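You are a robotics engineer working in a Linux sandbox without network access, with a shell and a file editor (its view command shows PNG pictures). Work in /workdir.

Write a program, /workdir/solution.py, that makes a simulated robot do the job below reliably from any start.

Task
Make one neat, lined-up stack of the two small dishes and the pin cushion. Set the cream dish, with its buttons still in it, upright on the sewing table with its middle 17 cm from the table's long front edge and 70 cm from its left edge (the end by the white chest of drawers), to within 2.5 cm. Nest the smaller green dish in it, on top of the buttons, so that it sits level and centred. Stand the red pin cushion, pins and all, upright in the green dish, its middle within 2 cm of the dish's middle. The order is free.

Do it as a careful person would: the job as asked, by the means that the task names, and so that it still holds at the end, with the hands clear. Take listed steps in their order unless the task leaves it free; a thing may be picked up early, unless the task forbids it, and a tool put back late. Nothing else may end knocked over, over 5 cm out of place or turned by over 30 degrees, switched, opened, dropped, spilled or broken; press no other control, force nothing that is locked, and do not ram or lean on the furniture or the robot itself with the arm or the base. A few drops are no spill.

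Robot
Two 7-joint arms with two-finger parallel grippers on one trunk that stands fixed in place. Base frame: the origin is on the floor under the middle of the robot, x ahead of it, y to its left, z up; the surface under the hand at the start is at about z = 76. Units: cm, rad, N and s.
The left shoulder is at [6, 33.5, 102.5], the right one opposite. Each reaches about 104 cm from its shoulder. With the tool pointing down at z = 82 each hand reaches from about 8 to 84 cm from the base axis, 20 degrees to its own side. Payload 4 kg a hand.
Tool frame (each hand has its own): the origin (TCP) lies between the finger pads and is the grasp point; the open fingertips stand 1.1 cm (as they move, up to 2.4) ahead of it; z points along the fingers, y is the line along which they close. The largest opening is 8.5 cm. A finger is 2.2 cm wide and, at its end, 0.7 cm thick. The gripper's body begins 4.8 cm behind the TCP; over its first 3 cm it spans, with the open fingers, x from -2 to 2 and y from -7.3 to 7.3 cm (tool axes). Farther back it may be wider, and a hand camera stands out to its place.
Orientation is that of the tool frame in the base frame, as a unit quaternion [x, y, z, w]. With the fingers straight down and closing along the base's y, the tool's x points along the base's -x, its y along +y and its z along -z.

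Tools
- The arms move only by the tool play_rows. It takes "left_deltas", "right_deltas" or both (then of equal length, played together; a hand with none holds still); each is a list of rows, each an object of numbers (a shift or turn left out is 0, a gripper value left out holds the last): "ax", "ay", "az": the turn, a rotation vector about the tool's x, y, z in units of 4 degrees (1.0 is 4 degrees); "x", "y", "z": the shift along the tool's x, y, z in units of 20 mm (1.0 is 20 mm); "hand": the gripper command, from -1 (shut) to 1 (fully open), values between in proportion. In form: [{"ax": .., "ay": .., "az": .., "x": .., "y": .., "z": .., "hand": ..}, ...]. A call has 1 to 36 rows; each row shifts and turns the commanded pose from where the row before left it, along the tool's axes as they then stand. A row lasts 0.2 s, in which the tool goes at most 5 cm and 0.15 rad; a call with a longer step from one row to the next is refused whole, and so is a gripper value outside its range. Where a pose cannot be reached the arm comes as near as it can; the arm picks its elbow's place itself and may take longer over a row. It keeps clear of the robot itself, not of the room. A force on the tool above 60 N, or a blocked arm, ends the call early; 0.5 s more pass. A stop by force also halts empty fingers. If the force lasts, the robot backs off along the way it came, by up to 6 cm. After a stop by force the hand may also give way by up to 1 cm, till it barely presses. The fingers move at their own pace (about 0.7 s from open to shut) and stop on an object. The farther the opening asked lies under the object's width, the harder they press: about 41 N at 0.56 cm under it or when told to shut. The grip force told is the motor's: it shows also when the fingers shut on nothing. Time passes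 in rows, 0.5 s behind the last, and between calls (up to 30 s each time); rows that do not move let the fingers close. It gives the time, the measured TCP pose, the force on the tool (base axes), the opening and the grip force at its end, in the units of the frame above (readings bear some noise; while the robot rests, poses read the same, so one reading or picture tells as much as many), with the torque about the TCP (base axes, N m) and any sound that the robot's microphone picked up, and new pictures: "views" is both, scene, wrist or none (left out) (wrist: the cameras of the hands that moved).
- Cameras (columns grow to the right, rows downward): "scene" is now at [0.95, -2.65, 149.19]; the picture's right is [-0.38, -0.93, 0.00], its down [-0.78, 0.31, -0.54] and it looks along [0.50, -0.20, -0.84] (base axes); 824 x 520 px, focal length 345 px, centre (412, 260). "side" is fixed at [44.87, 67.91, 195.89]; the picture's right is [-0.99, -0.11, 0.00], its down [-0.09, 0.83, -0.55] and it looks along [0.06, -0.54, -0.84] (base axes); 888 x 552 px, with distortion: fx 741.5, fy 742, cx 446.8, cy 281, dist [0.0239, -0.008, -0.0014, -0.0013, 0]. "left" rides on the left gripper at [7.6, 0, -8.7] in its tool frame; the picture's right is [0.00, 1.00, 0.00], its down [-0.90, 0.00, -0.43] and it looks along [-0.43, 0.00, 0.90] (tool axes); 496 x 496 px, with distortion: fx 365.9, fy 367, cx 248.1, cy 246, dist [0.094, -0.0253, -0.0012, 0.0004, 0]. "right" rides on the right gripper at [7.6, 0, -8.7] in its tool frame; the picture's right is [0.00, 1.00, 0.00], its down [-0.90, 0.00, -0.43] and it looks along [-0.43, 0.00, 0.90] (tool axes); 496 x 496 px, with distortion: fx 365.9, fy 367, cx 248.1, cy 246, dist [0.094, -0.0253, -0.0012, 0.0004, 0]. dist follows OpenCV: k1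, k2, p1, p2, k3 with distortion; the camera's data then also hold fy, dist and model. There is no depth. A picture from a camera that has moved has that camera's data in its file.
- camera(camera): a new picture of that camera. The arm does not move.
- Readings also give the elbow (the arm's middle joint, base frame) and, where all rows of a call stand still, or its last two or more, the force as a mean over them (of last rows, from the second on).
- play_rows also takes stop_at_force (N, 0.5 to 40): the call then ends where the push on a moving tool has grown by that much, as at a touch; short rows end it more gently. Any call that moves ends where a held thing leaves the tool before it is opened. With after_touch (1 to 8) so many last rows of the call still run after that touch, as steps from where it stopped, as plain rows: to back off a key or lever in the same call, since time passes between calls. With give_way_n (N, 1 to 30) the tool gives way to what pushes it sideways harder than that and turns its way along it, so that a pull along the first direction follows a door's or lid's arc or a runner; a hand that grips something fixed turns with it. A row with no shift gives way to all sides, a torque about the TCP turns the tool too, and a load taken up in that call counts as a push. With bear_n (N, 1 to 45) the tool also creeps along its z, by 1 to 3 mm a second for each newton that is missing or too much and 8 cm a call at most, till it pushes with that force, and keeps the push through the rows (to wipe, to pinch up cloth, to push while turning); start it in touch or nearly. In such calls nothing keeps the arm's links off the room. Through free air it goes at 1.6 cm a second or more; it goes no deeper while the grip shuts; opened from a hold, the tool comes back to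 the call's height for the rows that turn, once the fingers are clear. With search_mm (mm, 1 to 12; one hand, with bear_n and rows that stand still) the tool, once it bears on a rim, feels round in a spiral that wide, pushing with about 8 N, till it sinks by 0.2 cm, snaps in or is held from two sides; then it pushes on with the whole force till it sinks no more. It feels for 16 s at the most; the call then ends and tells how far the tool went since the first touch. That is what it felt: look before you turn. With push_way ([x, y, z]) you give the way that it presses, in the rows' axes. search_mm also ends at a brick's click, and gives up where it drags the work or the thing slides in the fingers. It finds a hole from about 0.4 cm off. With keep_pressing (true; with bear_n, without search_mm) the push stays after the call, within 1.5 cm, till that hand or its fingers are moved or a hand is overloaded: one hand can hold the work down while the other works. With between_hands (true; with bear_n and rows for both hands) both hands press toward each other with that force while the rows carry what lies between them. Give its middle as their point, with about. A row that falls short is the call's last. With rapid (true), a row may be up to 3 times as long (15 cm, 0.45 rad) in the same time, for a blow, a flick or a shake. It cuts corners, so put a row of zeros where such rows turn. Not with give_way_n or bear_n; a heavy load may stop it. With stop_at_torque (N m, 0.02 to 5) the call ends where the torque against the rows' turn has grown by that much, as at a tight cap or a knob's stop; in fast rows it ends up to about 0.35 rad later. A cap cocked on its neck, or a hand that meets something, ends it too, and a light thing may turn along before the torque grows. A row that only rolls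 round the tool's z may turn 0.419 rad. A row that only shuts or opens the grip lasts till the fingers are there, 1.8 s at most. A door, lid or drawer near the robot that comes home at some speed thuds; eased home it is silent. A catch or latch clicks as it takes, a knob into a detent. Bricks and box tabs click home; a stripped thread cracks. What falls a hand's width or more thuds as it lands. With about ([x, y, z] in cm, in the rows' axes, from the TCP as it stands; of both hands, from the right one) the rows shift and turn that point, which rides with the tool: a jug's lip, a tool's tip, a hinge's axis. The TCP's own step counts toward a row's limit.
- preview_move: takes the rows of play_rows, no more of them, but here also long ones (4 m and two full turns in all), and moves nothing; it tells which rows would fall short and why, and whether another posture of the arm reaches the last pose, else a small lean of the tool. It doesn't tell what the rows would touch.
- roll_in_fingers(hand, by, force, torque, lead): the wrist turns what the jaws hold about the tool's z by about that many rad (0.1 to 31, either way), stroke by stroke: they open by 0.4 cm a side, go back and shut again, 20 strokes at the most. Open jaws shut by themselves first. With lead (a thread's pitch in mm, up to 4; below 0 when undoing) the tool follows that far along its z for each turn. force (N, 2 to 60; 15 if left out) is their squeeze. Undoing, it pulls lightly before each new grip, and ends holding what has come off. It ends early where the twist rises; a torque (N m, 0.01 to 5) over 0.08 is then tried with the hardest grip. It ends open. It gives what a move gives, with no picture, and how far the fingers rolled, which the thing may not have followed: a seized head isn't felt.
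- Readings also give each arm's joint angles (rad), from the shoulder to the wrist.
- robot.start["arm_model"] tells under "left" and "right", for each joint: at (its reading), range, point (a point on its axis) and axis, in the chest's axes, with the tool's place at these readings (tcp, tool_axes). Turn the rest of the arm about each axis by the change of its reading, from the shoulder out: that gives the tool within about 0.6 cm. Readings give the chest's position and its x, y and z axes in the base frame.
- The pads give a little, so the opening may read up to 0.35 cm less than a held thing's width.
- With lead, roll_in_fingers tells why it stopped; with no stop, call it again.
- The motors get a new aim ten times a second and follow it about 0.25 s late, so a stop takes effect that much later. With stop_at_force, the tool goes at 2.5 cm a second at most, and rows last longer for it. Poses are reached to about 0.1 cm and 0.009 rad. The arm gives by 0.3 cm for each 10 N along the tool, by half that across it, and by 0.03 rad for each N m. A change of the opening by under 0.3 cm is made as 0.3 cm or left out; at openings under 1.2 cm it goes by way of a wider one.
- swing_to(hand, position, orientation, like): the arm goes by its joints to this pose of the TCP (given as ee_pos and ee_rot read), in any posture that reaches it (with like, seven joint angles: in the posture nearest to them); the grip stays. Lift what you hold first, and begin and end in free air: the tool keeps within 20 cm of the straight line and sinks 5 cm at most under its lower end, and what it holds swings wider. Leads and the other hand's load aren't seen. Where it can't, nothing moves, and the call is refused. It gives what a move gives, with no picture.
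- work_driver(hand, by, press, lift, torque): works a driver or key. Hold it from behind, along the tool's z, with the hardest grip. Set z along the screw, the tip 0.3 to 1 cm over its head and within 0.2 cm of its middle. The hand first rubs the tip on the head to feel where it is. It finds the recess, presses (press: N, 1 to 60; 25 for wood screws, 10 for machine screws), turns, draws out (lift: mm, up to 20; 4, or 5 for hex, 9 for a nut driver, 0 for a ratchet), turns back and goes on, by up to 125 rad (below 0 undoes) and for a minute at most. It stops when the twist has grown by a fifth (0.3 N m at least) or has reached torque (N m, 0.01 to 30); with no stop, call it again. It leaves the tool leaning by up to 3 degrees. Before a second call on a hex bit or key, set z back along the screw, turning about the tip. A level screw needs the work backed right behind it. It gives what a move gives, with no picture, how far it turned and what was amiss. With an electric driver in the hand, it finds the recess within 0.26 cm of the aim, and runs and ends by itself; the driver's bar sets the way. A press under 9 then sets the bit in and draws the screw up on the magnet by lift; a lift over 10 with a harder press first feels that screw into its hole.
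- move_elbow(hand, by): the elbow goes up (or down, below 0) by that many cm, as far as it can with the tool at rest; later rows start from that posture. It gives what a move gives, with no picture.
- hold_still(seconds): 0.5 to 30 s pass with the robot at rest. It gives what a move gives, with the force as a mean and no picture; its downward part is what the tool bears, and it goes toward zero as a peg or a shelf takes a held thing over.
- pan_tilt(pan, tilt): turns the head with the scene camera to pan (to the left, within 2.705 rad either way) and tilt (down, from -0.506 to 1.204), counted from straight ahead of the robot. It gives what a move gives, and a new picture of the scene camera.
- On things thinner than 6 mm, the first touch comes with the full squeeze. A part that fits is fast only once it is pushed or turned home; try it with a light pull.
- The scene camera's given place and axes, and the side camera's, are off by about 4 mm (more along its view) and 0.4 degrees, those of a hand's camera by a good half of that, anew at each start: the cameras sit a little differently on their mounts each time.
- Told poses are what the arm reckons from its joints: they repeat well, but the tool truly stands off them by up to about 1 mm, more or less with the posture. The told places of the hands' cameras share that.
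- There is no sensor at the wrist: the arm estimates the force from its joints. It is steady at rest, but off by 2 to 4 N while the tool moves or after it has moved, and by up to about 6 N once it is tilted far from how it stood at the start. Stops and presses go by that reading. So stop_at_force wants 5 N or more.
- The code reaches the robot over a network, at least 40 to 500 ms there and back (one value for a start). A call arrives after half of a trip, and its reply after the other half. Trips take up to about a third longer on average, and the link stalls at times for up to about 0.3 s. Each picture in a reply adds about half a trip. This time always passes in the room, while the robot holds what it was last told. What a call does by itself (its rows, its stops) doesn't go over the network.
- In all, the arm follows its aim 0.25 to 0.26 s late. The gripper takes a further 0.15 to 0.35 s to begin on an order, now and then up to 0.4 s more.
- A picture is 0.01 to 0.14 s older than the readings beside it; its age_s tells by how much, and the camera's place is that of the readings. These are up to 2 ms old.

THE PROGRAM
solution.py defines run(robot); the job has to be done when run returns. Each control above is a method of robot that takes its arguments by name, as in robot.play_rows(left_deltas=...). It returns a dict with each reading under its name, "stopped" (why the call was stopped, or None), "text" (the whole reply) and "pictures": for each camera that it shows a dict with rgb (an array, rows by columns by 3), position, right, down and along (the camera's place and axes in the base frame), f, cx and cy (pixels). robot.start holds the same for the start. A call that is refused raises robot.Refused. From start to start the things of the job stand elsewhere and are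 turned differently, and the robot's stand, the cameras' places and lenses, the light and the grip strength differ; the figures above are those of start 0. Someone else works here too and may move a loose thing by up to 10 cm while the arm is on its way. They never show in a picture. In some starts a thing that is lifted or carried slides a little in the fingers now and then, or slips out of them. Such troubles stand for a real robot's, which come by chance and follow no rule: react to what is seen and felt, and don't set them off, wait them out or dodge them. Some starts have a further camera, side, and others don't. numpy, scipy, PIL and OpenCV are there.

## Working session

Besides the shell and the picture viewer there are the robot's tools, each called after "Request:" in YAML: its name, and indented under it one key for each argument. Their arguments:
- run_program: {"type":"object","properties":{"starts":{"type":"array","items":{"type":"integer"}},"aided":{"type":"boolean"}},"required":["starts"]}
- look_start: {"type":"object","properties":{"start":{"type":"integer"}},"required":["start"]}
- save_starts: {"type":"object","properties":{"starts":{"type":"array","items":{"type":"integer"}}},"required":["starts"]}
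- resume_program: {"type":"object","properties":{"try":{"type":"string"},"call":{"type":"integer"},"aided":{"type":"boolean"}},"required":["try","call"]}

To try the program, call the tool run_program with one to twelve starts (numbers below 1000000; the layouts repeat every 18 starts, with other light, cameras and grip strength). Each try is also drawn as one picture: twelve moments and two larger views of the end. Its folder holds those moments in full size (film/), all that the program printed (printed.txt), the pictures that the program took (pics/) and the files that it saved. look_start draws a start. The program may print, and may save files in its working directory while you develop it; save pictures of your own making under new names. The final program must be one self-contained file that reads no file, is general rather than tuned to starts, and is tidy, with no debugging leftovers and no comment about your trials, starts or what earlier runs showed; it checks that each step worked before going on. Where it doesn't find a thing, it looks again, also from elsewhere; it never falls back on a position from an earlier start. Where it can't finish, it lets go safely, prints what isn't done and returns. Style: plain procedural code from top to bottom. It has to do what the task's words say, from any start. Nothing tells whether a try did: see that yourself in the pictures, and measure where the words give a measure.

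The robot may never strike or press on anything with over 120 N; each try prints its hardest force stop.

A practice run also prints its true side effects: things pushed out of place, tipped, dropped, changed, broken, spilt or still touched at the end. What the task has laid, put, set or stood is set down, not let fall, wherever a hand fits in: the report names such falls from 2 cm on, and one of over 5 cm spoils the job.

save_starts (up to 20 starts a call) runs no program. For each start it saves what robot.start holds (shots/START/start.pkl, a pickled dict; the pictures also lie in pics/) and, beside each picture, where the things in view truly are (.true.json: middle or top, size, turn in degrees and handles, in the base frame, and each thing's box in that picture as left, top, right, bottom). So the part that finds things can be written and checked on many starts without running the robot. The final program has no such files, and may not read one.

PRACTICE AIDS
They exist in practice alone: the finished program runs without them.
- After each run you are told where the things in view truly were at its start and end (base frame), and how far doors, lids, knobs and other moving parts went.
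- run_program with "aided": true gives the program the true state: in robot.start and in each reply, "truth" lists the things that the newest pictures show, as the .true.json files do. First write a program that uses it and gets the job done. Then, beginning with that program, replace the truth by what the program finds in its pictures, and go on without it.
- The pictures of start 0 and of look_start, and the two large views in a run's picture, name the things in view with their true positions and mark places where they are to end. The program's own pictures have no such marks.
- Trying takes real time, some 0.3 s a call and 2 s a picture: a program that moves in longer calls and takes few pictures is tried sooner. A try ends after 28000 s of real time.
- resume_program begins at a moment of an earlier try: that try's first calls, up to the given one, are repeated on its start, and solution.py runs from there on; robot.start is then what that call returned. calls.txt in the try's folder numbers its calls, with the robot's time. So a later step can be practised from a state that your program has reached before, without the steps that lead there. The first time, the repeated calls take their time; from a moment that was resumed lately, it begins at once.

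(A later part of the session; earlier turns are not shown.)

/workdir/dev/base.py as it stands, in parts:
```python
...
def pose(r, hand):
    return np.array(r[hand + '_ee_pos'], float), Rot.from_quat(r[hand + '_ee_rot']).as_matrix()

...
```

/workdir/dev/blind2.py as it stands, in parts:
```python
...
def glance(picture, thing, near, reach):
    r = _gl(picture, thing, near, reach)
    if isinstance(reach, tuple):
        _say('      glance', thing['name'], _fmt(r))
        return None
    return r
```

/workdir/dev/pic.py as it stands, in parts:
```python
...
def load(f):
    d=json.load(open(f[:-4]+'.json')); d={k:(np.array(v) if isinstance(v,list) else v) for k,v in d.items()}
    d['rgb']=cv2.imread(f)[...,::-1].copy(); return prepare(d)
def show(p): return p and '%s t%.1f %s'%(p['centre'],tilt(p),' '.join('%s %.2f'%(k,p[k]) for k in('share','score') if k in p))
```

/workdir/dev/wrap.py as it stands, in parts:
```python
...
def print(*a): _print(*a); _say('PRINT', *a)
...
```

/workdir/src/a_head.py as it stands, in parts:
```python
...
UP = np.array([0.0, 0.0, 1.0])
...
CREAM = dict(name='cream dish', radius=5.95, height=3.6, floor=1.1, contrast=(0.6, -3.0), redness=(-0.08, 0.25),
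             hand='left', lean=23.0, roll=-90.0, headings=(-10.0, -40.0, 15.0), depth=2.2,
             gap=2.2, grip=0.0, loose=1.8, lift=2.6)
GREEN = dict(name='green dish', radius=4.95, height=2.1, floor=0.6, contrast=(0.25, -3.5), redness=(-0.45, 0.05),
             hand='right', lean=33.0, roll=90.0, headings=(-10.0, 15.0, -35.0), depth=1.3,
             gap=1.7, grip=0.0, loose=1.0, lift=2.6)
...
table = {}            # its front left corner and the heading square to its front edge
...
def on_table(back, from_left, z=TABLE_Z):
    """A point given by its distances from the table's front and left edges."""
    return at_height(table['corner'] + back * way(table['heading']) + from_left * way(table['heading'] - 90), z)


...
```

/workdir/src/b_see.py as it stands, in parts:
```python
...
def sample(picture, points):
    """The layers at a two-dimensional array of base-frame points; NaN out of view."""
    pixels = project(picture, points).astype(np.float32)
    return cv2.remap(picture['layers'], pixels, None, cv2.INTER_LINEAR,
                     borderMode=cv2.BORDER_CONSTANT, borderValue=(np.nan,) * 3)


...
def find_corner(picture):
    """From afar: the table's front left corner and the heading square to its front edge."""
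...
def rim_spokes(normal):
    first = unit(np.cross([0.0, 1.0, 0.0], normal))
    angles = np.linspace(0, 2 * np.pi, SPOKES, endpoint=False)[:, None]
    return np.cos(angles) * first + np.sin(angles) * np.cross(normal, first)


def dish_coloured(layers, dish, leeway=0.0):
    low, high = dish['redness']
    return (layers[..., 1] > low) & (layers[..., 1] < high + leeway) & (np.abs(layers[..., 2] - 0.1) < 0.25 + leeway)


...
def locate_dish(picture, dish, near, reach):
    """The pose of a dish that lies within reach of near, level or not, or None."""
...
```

View /workdir/runs/031_start5076/film.png

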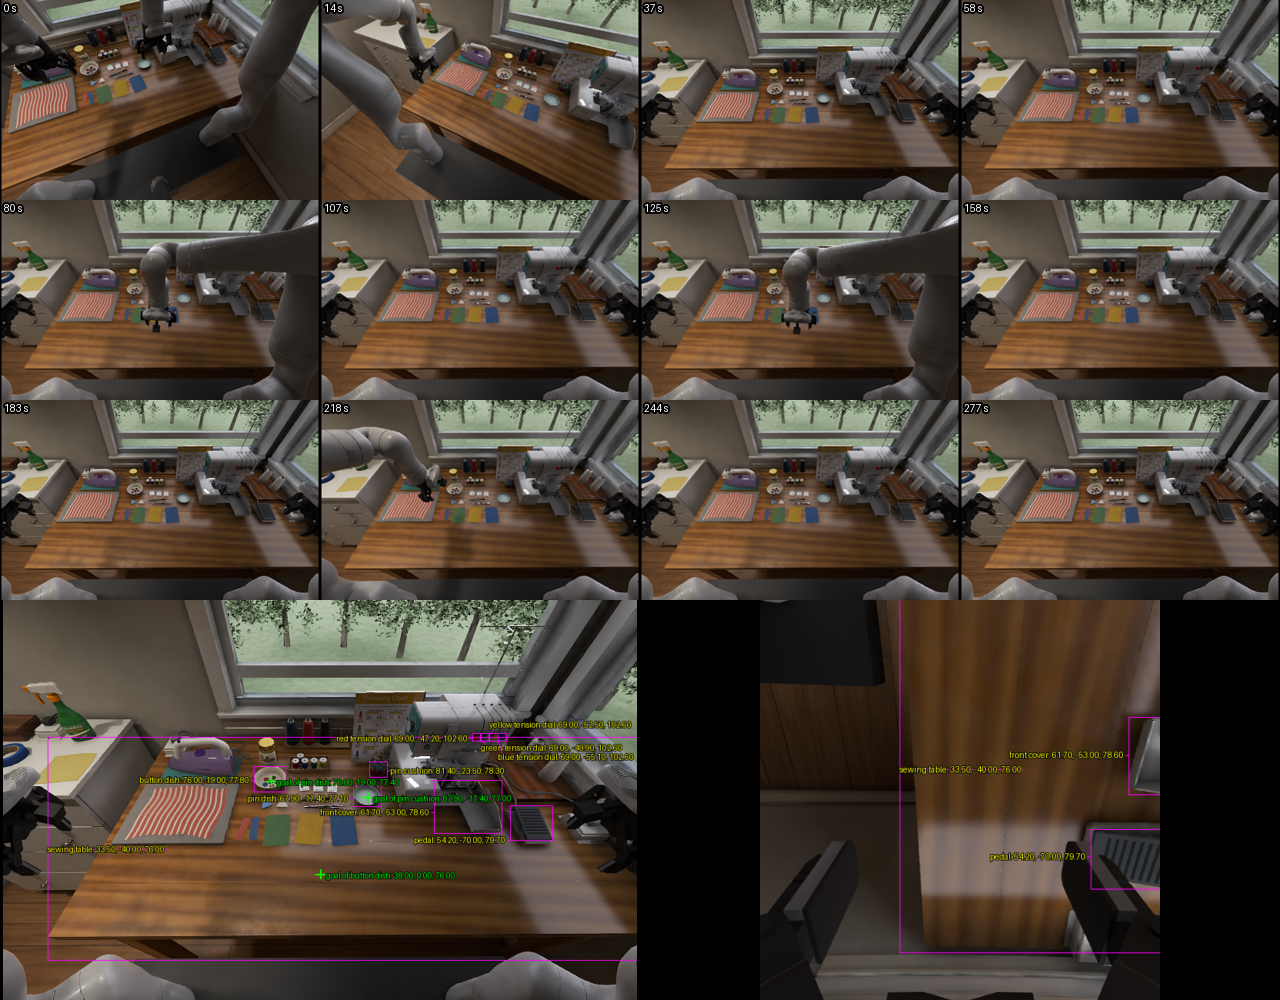

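```bash
cd /workdir; cat dev/pic.py; python -c "
import cv2, numpy as np
r='runs/031_start5076/pics/'
a=[cv2.imread(r+n) for n in ['023_scene.png']]
b=[cv2.imread(r+n) for n in ['018_right.png','025_left.png','038_left.png']]
top=np.hstack(b)
s=np.zeros((520,top.shape[1],3),np.uint8); s[:,:824]=a[0]
cv2.imwrite('v/x.png',np.vstack([s,top]))
"
```

```text
import glob,json
for _f in sorted(glob.glob('/workdir/src/*.py')): exec(open(_f).read())
np.set_printoptions(precision=2,suppress=True)
def load(f):
    d=json.load(open(f[:-4]+'.json')); d={k:(np.array(v) if isinstance(v,list) else v) for k,v in d.items()}
    d['rgb']=cv2.imread(f)[...,::-1].copy(); return prepare(d)
def show(p): return p and '%s t%.1f %s'%(p['centre'],tilt(p),' '.join('%s %.2f'%(k,p[k]) for k in('share','score') if k in p))
```

View /workdir/v/x.png

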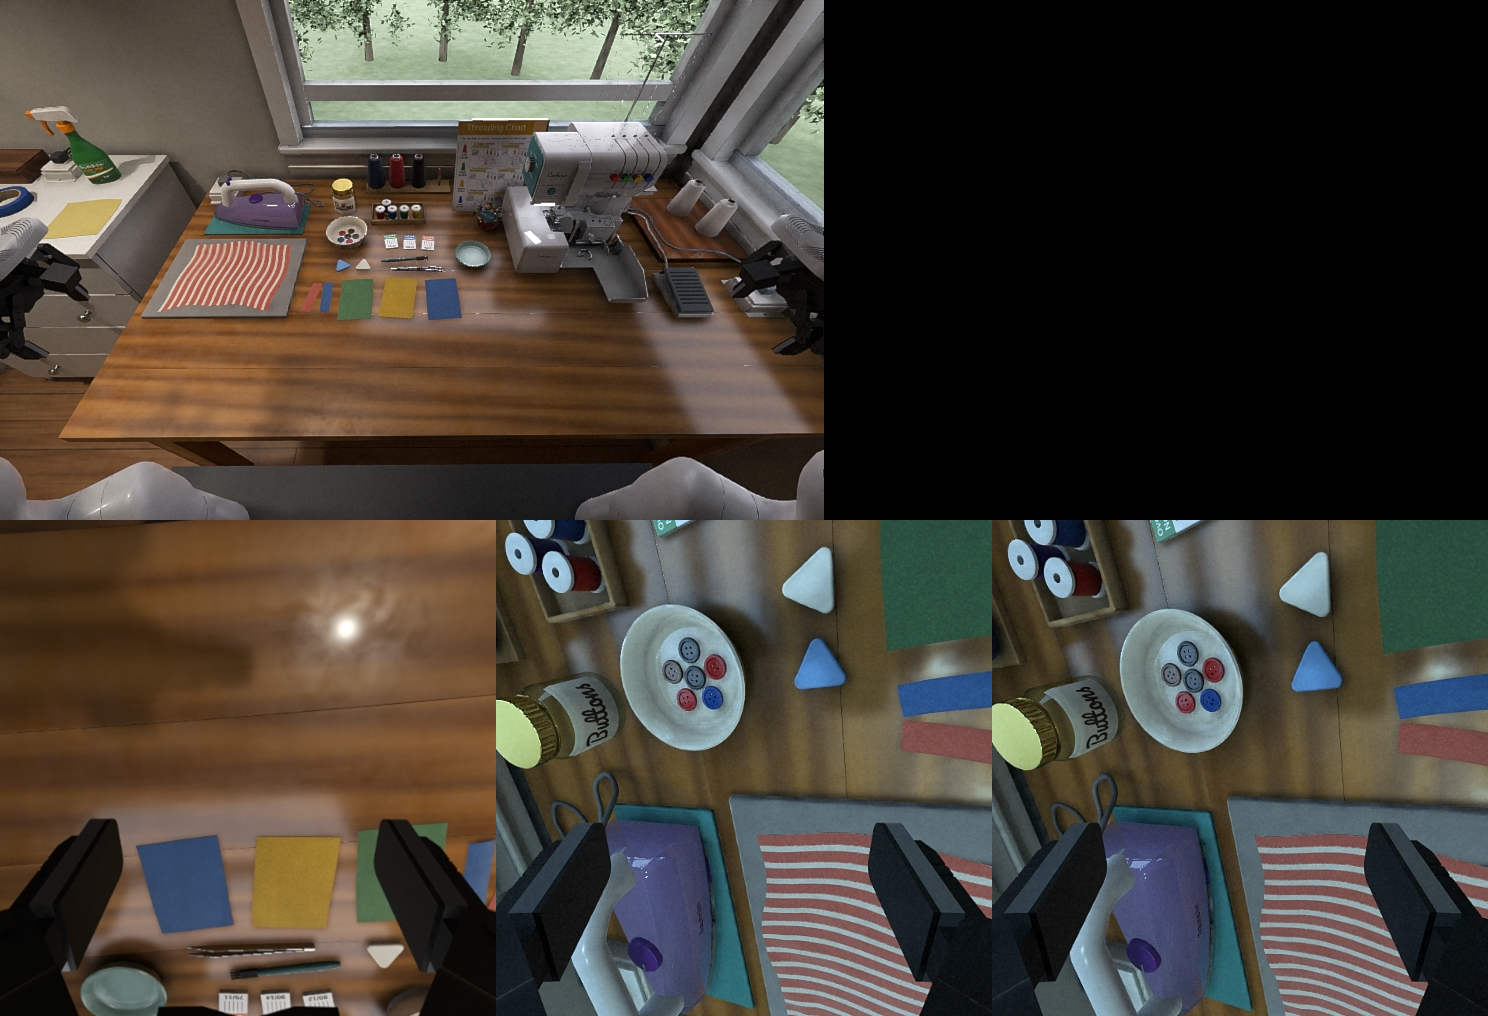

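```bash
cd /workdir; cat > dev/t_5076.py <<'E'
exec(open('/workdir/dev/pic.py').read())
p=load('runs/031_start5076/pics/025_left.png')
c=np.array([76,19,79.6])
pts=c+rim_spokes(UP)[:,None]*(np.array([5.0,5.3,5.6]))[None,:,None]
L=sample(p,pts).reshape(-1,3)
print(np.percentile(L,[5,50,95],axis=0))
print(show(locate_dish(p,CREAM,c,12.)))
print(dish_coloured(L,CREAM).mean())
E
python dev/t_5076.py; ls shots | head -50; ls dev
```

```text
[[ 4.93 -0.19 -0.06]
 [ 5.09 -0.16 -0.03]
 [ 5.2  -0.13  0.03]]
None
0.0
0
1
10
11
12
13
14
15
16
17
2
3
4
5
6
7
8
9
base.py
blind.py
blind2.py
data.py
dig.py
e1.py
e2.py
e3.py
e4.py
e5.py
e6.py
e7.py
ed.py
end.py
ends.py
events.py
fault.py
geo.py
grips.py
kin.py
load.py
mkfault.py
mksurv.py
pic.py
show.py
showtag.py
sol_015.py
solution_024.py
solution_027.py
solution_030.py
sp.py
surv_rows.pkl
surveys.pkl
t44.py
t44b.py
t47.py
t_5076.py
t_bias.py
t_cush.py
t_cush2.py
t_cush3.py
t_dish.py
t_dish2.py
t_edge.py
t_glance.py
t_hand.py
t_head.py
t_lean.py
t_lean2.py
t_lean3.py
t_marg.py
t_none.py
t_surv.py
t_surv2.py
t_table.py
t_tilt.py
t_tip.py
t_tip2.py
t_track.py
t_x.py
tr.sh
wrap.py
```

```bash
cd /workdir; cat dev/t_marg.py; cat dev/mksurv.py; cat dev/t_surv2.py; cat runs/031_start5076/pics/025_left.json; ls runs/031_start70/pics | grep png | tr '\n' ' '; du -sh runs; df -h . | tail -1
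```

```text
exec(open('/workdir/dev/pic.py').read())
import pickle,os,re
rec=[]
_bo=best_offset
def best_offset(e,o):
    r=_bo(e,o); rec.append(r[1]); return r
_sc=search_cushion; sc=[]
def search_cushion(p,m,n,r,s):
    x=_sc(p,m,n,r,s)
    if s==0.1: sc.append(x['score'])
    return x
A=[]
for d in sorted(glob.glob('runs/024_*')+glob.glob('runs/027_*')):
    S=sorted(glob.glob(d+'/pics/*_scene.png')); P=[load(f) for f in S if not os.path.basename(f).startswith('000')]
    rec.clear(); table['corner'],table['heading']=find_corner(P[1]); front,left=max(rec[:-1]),rec[-1]
    p=P[3]; W=(on_table(38.,70.),(34.,50.))
    c=glance(p,CREAM,*W); g=glance(p,GREEN,*W); sc.clear(); k=glance(P[-2] if d[-2:]=='44' else P[-2],CUSHION,*W)
    A.append([front,left,c['share'] if c else 0,g['share'] if g else 0,sc[0],sc[1]-sc[0]])
A=np.array(A); print('front(.3) left(.55) cream(.6) green(.6) cushion(.2) aslant-upright\n',np.sort(A,0)[:3],'\n',A.max(0))
R={r[2]:r for r in pickle.load(open('dev/surv_rows.pkl','rb'))}; B=[]
for name,p,near,T in pickle.load(open('dev/surveys.pkl','rb')):
    r=R.get(name)
    if not r or not r[1] or (T and (T['pin cushion'] is None or T['pin cushion']['tilt']>10)): continue
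    sc.clear(); locate_cushion(prepare(p),at_height(near,79.95),0.); B.append([sc[0],sc[1]-sc[0]])
B=np.array(B); print('upright on stack: score(.2), aslant-upright(<.05)',len(B),B.min(0),np.sort(B[:,1])[-5:])
"""collect survey pictures -> dev/surveys.pkl : (name, picture dict, near, truth or None)"""
exec(open('/workdir/dev/pic.py').read())
import pickle,os
out=[]
for d in sorted(glob.glob('runs/0*_start*')):
    n=int(d[5:8])
    if n<9: continue
    if os.path.exists(d+'/log.pkl'):
        for tag,r in pickle.load(open(d+'/log.pkl','rb'))[1:]:
            if 'survey' not in tag or 'right' not in r['pictures'] or 'truth' not in r: continue
            T={t['name']:t for t in r['truth']}
            if 'button dish' not in T or T['button dish']['centre'][0]>55: continue
            out.append((d[5:]+':'+tag.split()[0],r['pictures']['right'],at_height(T['button dish']['centre'],79.6),{k:T.get(k) for k in('button dish','pin dish','pin cushion')}))
    else:
        for f in sorted(glob.glob(d+'/pics/*_right.json')):
            j=json.load(open(f))
            if abs(j['along'][2]+.903)<.01 and j['position'][2]>105 and abs(j['right'][2])<.02:
                p=load(f[:-5]+'.png'); p.pop('layers'); near=p['position']+p['along']*(79.6-p['position'][2])/p['along'][2]
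                out.append((d[5:]+':'+os.path.basename(f)[:3],p,near,None))
pickle.dump(out,open('dev/surveys.pkl','wb')); print(len(out))
exec(open('/workdir/dev/pic.py').read())
import pickle,collections
locate_leaning=lambda *a: None
R={r[2]:r for r in pickle.load(open('dev/surv_rows.pkl','rb'))}; C=collections.Counter()
for name,p,near,T in pickle.load(open('dev/surveys.pkl','rb')):
    r=R.get(name)
    if not r: continue
    kind=r[0] if r[0]!='?' else 'nested' if r[5]>.7 else 'none'
    if kind=='none' and int(name[:3])<21: continue
    c,g,k=see_stack(prepare(p),near); s=steps_left(c['centre'],c,g,k)
    C[kind,r[1],tuple(x.split()[0] for x in s)]+=1
    if kind=='nested' and (LEVEL_GREEN in s or NEST_GREEN in s or (r[1] and s)): print(name,show(c),'|',show(g),'|',show(k),T and T['pin dish']['tilt'])
for x in C.items(): print(x)
{"position": [58.06, 14.72, 106.06], "right": [-0.9079, 0.1616, -0.3868], "down": [-0.0086, 0.9153, 0.4028], "along": [0.4191, 0.369, -0.8296], "f": 365.9, "cx": 248.1, "cy": 246.0, "fy": 367.0, "dist": [0.094, -0.0253, -0.0012, 0.0004, 0], "model": "radial", "age_s": 0.037}000_left.png 000_right.png 000_scene.png 000_side.png 004_scene.png 005_scene.png 007_left.png 009_left.png 012_left.png 014_left.png 018_right.png 022_scene.png 023_scene.png 025_left.png 028_left.png 030_left.png 033_left.png 035_left.png 037_left.png 040_left.png 042_left.png 044_left.png 047_left.png 049_left.png 051_left.png 054_left.png 064_right.png 067_scene.png 068_scene.png 070_right.png 073_right.png 075_right.png 077_right.png 080_right.png 082_right.png 084_right.png 087_right.png 089_right.png 091_right.png 092_scene.png 095_right.png 097_right.png 100_right.png 110_right.png 113_scene.png 114_scene.png 118_right.png 120_right.png 122_right.png 126_right.png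 128_right.png 130_right.png 132_right.png 134_right.png 138_right.png 140_right.png 142_right.png 144_right.png 147_right.png 149_right.png 150_scene.png 153_right.png 155_right.png 157_right.png 167_right.png 7.7G	runs
/dev/vda        252G  9.5G   72G  12% /
```

```bash
cd /workdir; python - <<'E'
import cv2,glob,numpy as np
rs=sorted(glob.glob('runs/03[01]_*'))+sorted(glob.glob('runs/027_*'))
ims=[]
for r in rs[:36]:
    row=[]
    for n in ['000_left','000_right']:
        row.append(cv2.resize(cv2.imread(r+'/pics/'+n+'.png'),(124,124),interpolation=cv2.INTER_AREA))
    im=np.hstack(row); cv2.putText(im,r.split('start')[1],(2,14),0,.5,(0,255,255),1); ims.append(im)
cv2.imwrite('v/x.png',np.vstack([np.hstack(ims[i:i+6]) for i in range(0,36,6)]))
E
```

```text
(no output)
```

View /workdir/v/x.png

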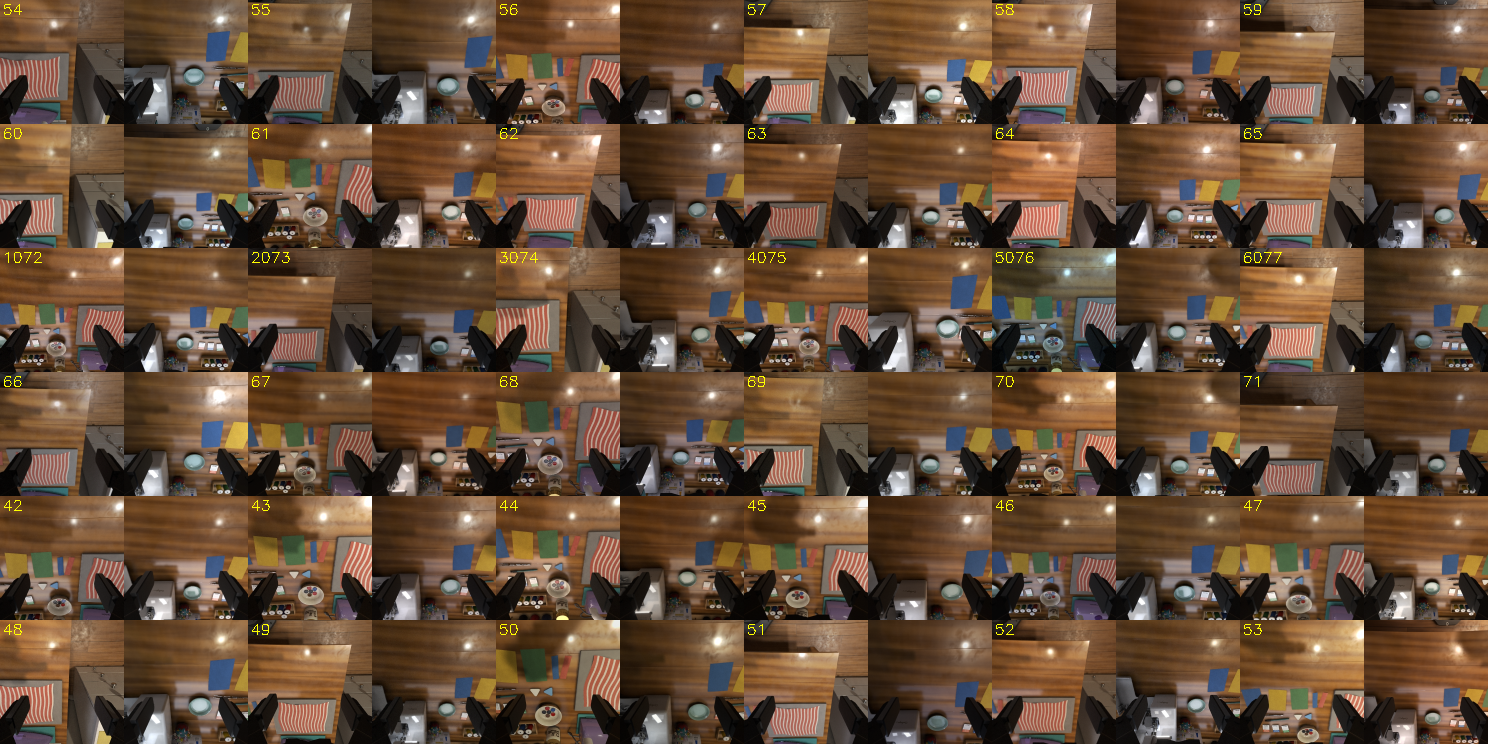

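```bash
cd /workdir; cat > dev/t_cast.py <<'E'
exec(open('/workdir/dev/pic.py').read())
import os,pickle
rows=[]
def wall(p,dish,pose):
    pts=pose['centre']+rim_spokes(UP)[:,None]*(dish['radius']-np.array([.3,.5,.7]))[None,:,None]
    return np.nanmedian(sample(p,pts).reshape(-1,3),axis=0)
def wood(p,box=((3.,22.),(15.,95.))):
    pts=np.array([[on_table(b,l) for l in np.arange(*box[1],.5)] for b in np.arange(*box[0],.5)])
    L=sample(p,pts).reshape(-1,3); L=L[np.isfinite(L[:,0])&(L[:,0]>3.3)]
    return np.median(L,axis=0) if len(L)>50 else np.full(3,np.nan)
def fingers(p):
    L=p['layers']; a=np.vstack([L[330:400,60:100].reshape(-1,3),L[330:400,400:440].reshape(-1,3)]); return np.median(a,axis=0)
for d in sorted(glob.glob('runs/024_*')+glob.glob('runs/027_*')+glob.glob('runs/03[01]_*')):
    F=lambda c:[f for f in sorted(glob.glob(d+'/pics/*_%s.png'%c)) if not os.path.basename(f).startswith('000')]
    S,Lf,Rf=F('scene'),F('left'),F('right')
    table['corner'],table['heading']=find_corner(load(S[1]))
    s=load(S[3]); W=(on_table(38.,70.),(34.,50.))
    c=glance(s,CREAM,*W); g=glance(s,GREEN,*W)
    r=dict(name=d)
    r['scene wood']=wood(s); r['scene cream']=wall(s,CREAM,c); r['scene green']=wall(s,GREEN,g)
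    r['left wood']=wood(load(Lf[3])); r['left wood0']=wood(load(Lf[1])); l=load(Lf[4]); r['left fingers']=fingers(load(Lf[3]))
    cc=locate_dish(l,CREAM,c['centre'],12.) or c; r['left cream']=wall(l,CREAM,cc)
    r['right wood']=wood(load(Rf[0])); r['right fingers']=fingers(load(Rf[0]))
    r['right cream']=r['right green']=np.full(3,np.nan)
    if '5076' not in d:
        p=load(Rf[1]); cc=locate_dish(p,CREAM,on_table(17.,70.,79.6),12.)
        if cc: r['right cream']=wall(p,CREAM,cc)
        p=load(Rf[2]); gg=locate_dish(p,GREEN,g['centre'],12.)
        if gg: r['right green']=wall(p,GREEN,gg)
    rows.append(r)
pickle.dump(rows,open('dev/cast.pkl','wb'))
E
time python dev/t_cast.py; cat > dev/t_cast2.py <<'E'
import pickle,numpy as np
np.set_printoptions(precision=3,suppress=True,linewidth=150)
R=pickle.load(open('dev/cast.pkl','rb'))
A=lambda k:np.array([r[k] for r in R])
for k in R[0]:
    if k!='name': a=A(k); print('%-14s'%k,'med',np.nanmedian(a,0),'sd',np.nanstd(a,0),'min',np.nanmin(a,0),'max',np.nanmax(a,0))
for ref,k in [('scene wood','scene cream'),('scene wood','scene green'),('left wood','left cream'),('left wood0','left cream'),('left fingers','left cream'),('right wood','right cream'),('right wood','right green'),('right fingers','right cream'),('right fingers','right green')]:
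    a,b=A(ref),A(k); ok=np.isfinite(a[:,0]+b[:,0]); a,b=a[ok],b[ok]
    print(ref,'->',k,'resid sd',np.std(b-a,0)[1:],'range',np.ptp(b-a,axis=0)[1:],'slope',[round(np.polyfit(a[:,i],b[:,i],1)[0],2) for i in (1,2)])
E
python dev/t_cast2.py
```

```text
scene wood     med [4.432 0.38  0.49 ] sd [0.138 0.045 0.052] min [4.143 0.222 0.352] max [4.813 0.481 0.613]
scene cream    med [5.005 0.086 0.091] sd [0.107 0.034 0.041] min [ 4.775 -0.037  0.02 ] max [5.386 0.159 0.191]
scene green    med [ 4.646 -0.09   0.04 ] sd [0.121 0.041 0.042] min [ 4.437 -0.238 -0.049] max [5.104 0.008 0.14 ]
left wood      med [4.528 0.361 0.454] sd [0.138 0.052 0.061] min [4.198 0.11  0.278] max [4.863 0.427 0.561]
left wood0     med [4.65  0.327 0.406] sd [0.151 0.053 0.062] min [4.2   0.083 0.242] max [4.951 0.403 0.522]
left fingers   med [3.29  0.173 0.106] sd [0.216 0.079 0.09 ] min [ 2.718 -0.142 -0.052] max [3.641 0.338 0.423]
left cream     med [5.087 0.074 0.104] sd [0.116 0.045 0.048] min [ 4.735 -0.157 -0.013] max [5.298 0.149 0.216]
right wood     med [4.317 0.388 0.498] sd [0.135 0.045 0.052] min [4.116 0.297 0.402] max [4.739 0.501 0.629]
right fingers  med [3.183 0.153 0.128] sd [0.144 0.063 0.073] min [ 2.98   0.026 -0.011] max [3.561 0.28  0.258]
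right cream    med [5.072 0.073 0.098] sd [0.119 0.04  0.045] min [ 4.886 -0.002  0.017] max [5.444 0.166 0.197]
right green    med [ 4.668 -0.169  0.052] sd [0.141 0.046 0.043] min [ 4.464 -0.253 -0.021] max [ 5.106 -0.073  0.154]
scene wood -> scene cream resid sd [0.015 0.037] range [0.082 0.15 ] slope [np.float64(0.73), np.float64(0.56)]
scene wood -> scene green resid sd [0.02  0.037] range [0.093 0.158] slope [np.float64(0.81), np.float64(0.59)]
left wood -> left cream resid sd [0.029 0.06 ] range [0.104 0.231] slope [np.float64(0.72), np.float64(0.33)]
left wood0 -> left cream resid sd [0.034 0.063] range [0.13  0.241] slope [np.float64(0.66), np.float64(0.28)]
left fingers -> left cream resid sd [0.053 0.061] range [0.229 0.276] slope [np.float64(0.44), np.float64(0.42)]
right wood -> right cream resid sd [0.015 0.034] range [0.063 0.127] slope [np.float64(0.82), np.float64(0.67)]
right wood -> right green resid sd [0.014 0.029] range [0.058 0.13 ] slope [np.float64(0.94), np.float64(0.69)]
right fingers -> right cream resid sd [0.036 0.043] range [0.144 0.211] slope [np.float64(0.54), np.float64(0.52)]
right fingers -> right green resid sd [0.033 0.043] range [0.139 0.19 ] slope [np.float64(0.63), np.float64(0.5)]
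real	0m59.681s
user	0m57.074s
sys	0m0.605s
```

Request:
save_starts:
  starts: [100100,100201,100302,100403,100504,100605,100706,100807,100908,101009,101110,101211,101312,101413,101514,101615,101716,101817,101918,102019]

```text
shots/100100: start.pkl, pics/000_scene.true.json, pics/000_right.true.json, pics/000_left.true.json, pics/000_side.true.json
shots/100201: start.pkl, pics/000_scene.true.json, pics/000_right.true.json, pics/000_left.true.json, pics/000_side.true.json
shots/100302: start.pkl, pics/000_scene.true.json, pics/000_right.true.json, pics/000_left.true.json, pics/000_side.true.json
shots/100403: start.pkl, pics/000_scene.true.json, pics/000_right.true.json, pics/000_left.true.json, pics/000_side.true.json
shots/100504: start.pkl, pics/000_scene.true.json, pics/000_right.true.json, pics/000_left.true.json, pics/000_side.true.json
shots/100605: start.pkl, pics/000_scene.true.json, pics/000_right.true.json, pics/000_left.true.json, pics/000_side.true.json
shots/100706: start.pkl, pics/000_scene.true.json, pics/000_right.true.json, pics/000_left.true.json, pics/000_side.true.json
shots/100807: start.pkl, pics/000_scene.true.json, pics/000_right.true.json, pics/000_left.true.json, pics/000_side.true.json
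shots/100908: start.pkl, pics/000_scene.true.json, pics/000_right.true.json, pics/000_left.true.json, pics/000_side.true.json
shots/101009: start.pkl, pics/000_scene.true.json, pics/000_right.true.json, pics/000_left.true.json, pics/000_side.true.json
shots/101110: start.pkl, pics/000_scene.true.json, pics/000_right.true.json, pics/000_left.true.json, pics/000_side.true.json
shots/101211: start.pkl, pics/000_scene.true.json, pics/000_right.true.json, pics/000_left.true.json, pics/000_side.true.json
shots/101312: start.pkl, pics/000_scene.true.json, pics/000_right.true.json, pics/000_left.true.json, pics/000_side.true.json
shots/101413: start.pkl, pics/000_scene.true.json, pics/000_right.true.json, pics/000_left.true.json, pics/000_side.true.json
shots/101514: start.pkl, pics/000_scene.true.json, pics/000_right.true.json, pics/000_left.true.json, pics/000_side.true.json
shots/101615: start.pkl, pics/000_scene.true.json, pics/000_right.true.json, pics/000_left.true.json, pics/000_side.true.json
shots/101716: start.pkl, pics/000_scene.true.json, pics/000_right.true.json, pics/000_left.true.json, pics/000_side.true.json
shots/101817: start.pkl, pics/000_scene.true.json, pics/000_right.true.json, pics/000_left.true.json, pics/000_side.true.json
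shots/101918: start.pkl, pics/000_scene.true.json, pics/000_right.true.json, pics/000_left.true.json, pics/000_side.true.json
shots/102019: start.pkl, pics/000_scene.true.json, pics/000_right.true.json, pics/000_left.true.json, pics/000_side.true.json
```

Request:
save_starts:
  starts: [200,201,202,203,204,205,206,207,208,209,210,211,212,213,214,215,216,217,218,219]

```text
shots/200: start.pkl, pics/000_scene.true.json, pics/000_right.true.json, pics/000_left.true.json, pics/000_side.true.json
shots/201: start.pkl, pics/000_scene.true.json, pics/000_right.true.json, pics/000_left.true.json, pics/000_side.true.json
shots/202: start.pkl, pics/000_scene.true.json, pics/000_right.true.json, pics/000_left.true.json, pics/000_side.true.json
shots/203: start.pkl, pics/000_scene.true.json, pics/000_right.true.json, pics/000_left.true.json, pics/000_side.true.json
shots/204: start.pkl, pics/000_scene.true.json, pics/000_right.true.json, pics/000_left.true.json, pics/000_side.true.json
shots/205: start.pkl, pics/000_scene.true.json, pics/000_right.true.json, pics/000_left.true.json, pics/000_side.true.json
shots/206: start.pkl, pics/000_scene.true.json, pics/000_right.true.json, pics/000_left.true.json, pics/000_side.true.json
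shots/207: start.pkl, pics/000_scene.true.json, pics/000_right.true.json, pics/000_left.true.json, pics/000_side.true.json
shots/208: start.pkl, pics/000_scene.true.json, pics/000_right.true.json, pics/000_left.true.json, pics/000_side.true.json
shots/209: start.pkl, pics/000_scene.true.json, pics/000_right.true.json, pics/000_left.true.json, pics/000_side.true.json
shots/210: start.pkl, pics/000_scene.true.json, pics/000_right.true.json, pics/000_left.true.json, pics/000_side.true.json
shots/211: start.pkl, pics/000_scene.true.json, pics/000_right.true.json, pics/000_left.true.json, pics/000_side.true.json
shots/212: start.pkl, pics/000_scene.true.json, pics/000_right.true.json, pics/000_left.true.json, pics/000_side.true.json
shots/213: start.pkl, pics/000_scene.true.json, pics/000_right.true.json, pics/000_left.true.json, pics/000_side.true.json
shots/214: start.pkl, pics/000_scene.true.json, pics/000_right.true.json, pics/000_left.true.json, pics/000_side.true.json
shots/215: start.pkl, pics/000_scene.true.json, pics/000_right.true.json, pics/000_left.true.json, pics/000_side.true.json
shots/216: start.pkl, pics/000_scene.true.json, pics/000_right.true.json, pics/000_left.true.json, pics/000_side.true.json
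shots/217: start.pkl, pics/000_scene.true.json, pics/000_right.true.json, pics/000_left.true.json, pics/000_side.true.json
shots/218: start.pkl, pics/000_scene.true.json, pics/000_right.true.json, pics/000_left.true.json, pics/000_side.true.json
shots/219: start.pkl, pics/000_scene.true.json, pics/000_right.true.json, pics/000_left.true.json, pics/000_side.true.json
```

Request:
save_starts:
  starts: [220,221,222,223,224,225,226,227,228,229,230,231,232,233,234,235,236,237,238,239]

```text
shots/220: start.pkl, pics/000_scene.true.json, pics/000_right.true.json, pics/000_left.true.json, pics/000_side.true.json
shots/221: start.pkl, pics/000_scene.true.json, pics/000_right.true.json, pics/000_left.true.json, pics/000_side.true.json
shots/222: start.pkl, pics/000_scene.true.json, pics/000_right.true.json, pics/000_left.true.json, pics/000_side.true.json
shots/223: start.pkl, pics/000_scene.true.json, pics/000_right.true.json, pics/000_left.true.json, pics/000_side.true.json
shots/224: start.pkl, pics/000_scene.true.json, pics/000_right.true.json, pics/000_left.true.json, pics/000_side.true.json
shots/225: start.pkl, pics/000_scene.true.json, pics/000_right.true.json, pics/000_left.true.json, pics/000_side.true.json
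shots/226: start.pkl, pics/000_scene.true.json, pics/000_right.true.json, pics/000_left.true.json, pics/000_side.true.json
shots/227: start.pkl, pics/000_scene.true.json, pics/000_right.true.json, pics/000_left.true.json, pics/000_side.true.json
shots/228: start.pkl, pics/000_scene.true.json, pics/000_right.true.json, pics/000_left.true.json, pics/000_side.true.json
shots/229: start.pkl, pics/000_scene.true.json, pics/000_right.true.json, pics/000_left.true.json, pics/000_side.true.json
shots/230: start.pkl, pics/000_scene.true.json, pics/000_right.true.json, pics/000_left.true.json, pics/000_side.true.json
shots/231: start.pkl, pics/000_scene.true.json, pics/000_right.true.json, pics/000_left.true.json, pics/000_side.true.json
shots/232: start.pkl, pics/000_scene.true.json, pics/000_right.true.json, pics/000_left.true.json, pics/000_side.true.json
shots/233: start.pkl, pics/000_scene.true.json, pics/000_right.true.json, pics/000_left.true.json, pics/000_side.true.json
shots/234: start.pkl, pics/000_scene.true.json, pics/000_right.true.json, pics/000_left.true.json, pics/000_side.true.json
shots/235: start.pkl, pics/000_scene.true.json, pics/000_right.true.json, pics/000_left.true.json, pics/000_side.true.json
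shots/236: start.pkl, pics/000_scene.true.json, pics/000_right.true.json, pics/000_left.true.json, pics/000_side.true.json
shots/237: start.pkl, pics/000_scene.true.json, pics/000_right.true.json, pics/000_left.true.json, pics/000_side.true.json
shots/238: start.pkl, pics/000_scene.true.json, pics/000_right.true.json, pics/000_left.true.json, pics/000_side.true.json
shots/239: start.pkl, pics/000_scene.true.json, pics/000_right.true.json, pics/000_left.true.json, pics/000_side.true.json
```

Request:
save_starts:
  starts: [240,241,242,243,244,245,246,247,248,249,250,251,252,253,254,255,256,257,258,259]

```text
shots/240: start.pkl, pics/000_scene.true.json, pics/000_right.true.json, pics/000_left.true.json, pics/000_side.true.json
shots/241: start.pkl, pics/000_scene.true.json, pics/000_right.true.json, pics/000_left.true.json, pics/000_side.true.json
shots/242: start.pkl, pics/000_scene.true.json, pics/000_right.true.json, pics/000_left.true.json, pics/000_side.true.json
shots/243: start.pkl, pics/000_scene.true.json, pics/000_right.true.json, pics/000_left.true.json, pics/000_side.true.json
shots/244: start.pkl, pics/000_scene.true.json, pics/000_right.true.json, pics/000_left.true.json, pics/000_side.true.json
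shots/245: start.pkl, pics/000_scene.true.json, pics/000_right.true.json, pics/000_left.true.json, pics/000_side.true.json
shots/246: start.pkl, pics/000_scene.true.json, pics/000_right.true.json, pics/000_left.true.json, pics/000_side.true.json
shots/247: start.pkl, pics/000_scene.true.json, pics/000_right.true.json, pics/000_left.true.json, pics/000_side.true.json
shots/248: start.pkl, pics/000_scene.true.json, pics/000_right.true.json, pics/000_left.true.json, pics/000_side.true.json
shots/249: start.pkl, pics/000_scene.true.json, pics/000_right.true.json, pics/000_left.true.json, pics/000_side.true.json
shots/250: start.pkl, pics/000_scene.true.json, pics/000_right.true.json, pics/000_left.true.json, pics/000_side.true.json
shots/251: start.pkl, pics/000_scene.true.json, pics/000_right.true.json, pics/000_left.true.json, pics/000_side.true.json
shots/252: start.pkl, pics/000_scene.true.json, pics/000_right.true.json, pics/000_left.true.json, pics/000_side.true.json
shots/253: start.pkl, pics/000_scene.true.json, pics/000_right.true.json, pics/000_left.true.json, pics/000_side.true.json
shots/254: start.pkl, pics/000_scene.true.json, pics/000_right.true.json, pics/000_left.true.json, pics/000_side.true.json
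shots/255: start.pkl, pics/000_scene.true.json, pics/000_right.true.json, pics/000_left.true.json, pics/000_side.true.json
shots/256: start.pkl, pics/000_scene.true.json, pics/000_right.true.json, pics/000_left.true.json, pics/000_side.true.json
shots/257: start.pkl, pics/000_scene.true.json, pics/000_right.true.json, pics/000_left.true.json, pics/000_side.true.json
shots/258: start.pkl, pics/000_scene.true.json, pics/000_right.true.json, pics/000_left.true.json, pics/000_side.true.json
shots/259: start.pkl, pics/000_scene.true.json, pics/000_right.true.json, pics/000_left.true.json, pics/000_side.true.json
```

```bash
cd /workdir; python - <<'E'
import cv2,glob,numpy as np,os
rs=sorted([r for r in glob.glob('shots/*') if int(os.path.basename(r))>=200],key=lambda r:int(os.path.basename(r)))
ims=[]
for r in rs:
    row=[cv2.resize(cv2.imread(r+'/pics/000_scene.png'),(120,76),interpolation=cv2.INTER_AREA)]
    for n in ['000_left','000_right']:
        row.append(cv2.resize(cv2.imread(r+'/pics/'+n+'.png'),(76,76),interpolation=cv2.INTER_AREA))
    im=np.hstack(row); cv2.putText(im,os.path.basename(r),(2,14),0,.45,(0,255,255),1); ims.append(im)
while len(ims)%6: ims.append(ims[0]*0)
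cv2.imwrite('v/x.png',np.vstack([np.hstack(ims[i:i+6]) for i in range(0,len(ims),6)]))
E
```

```text
(no output)
```

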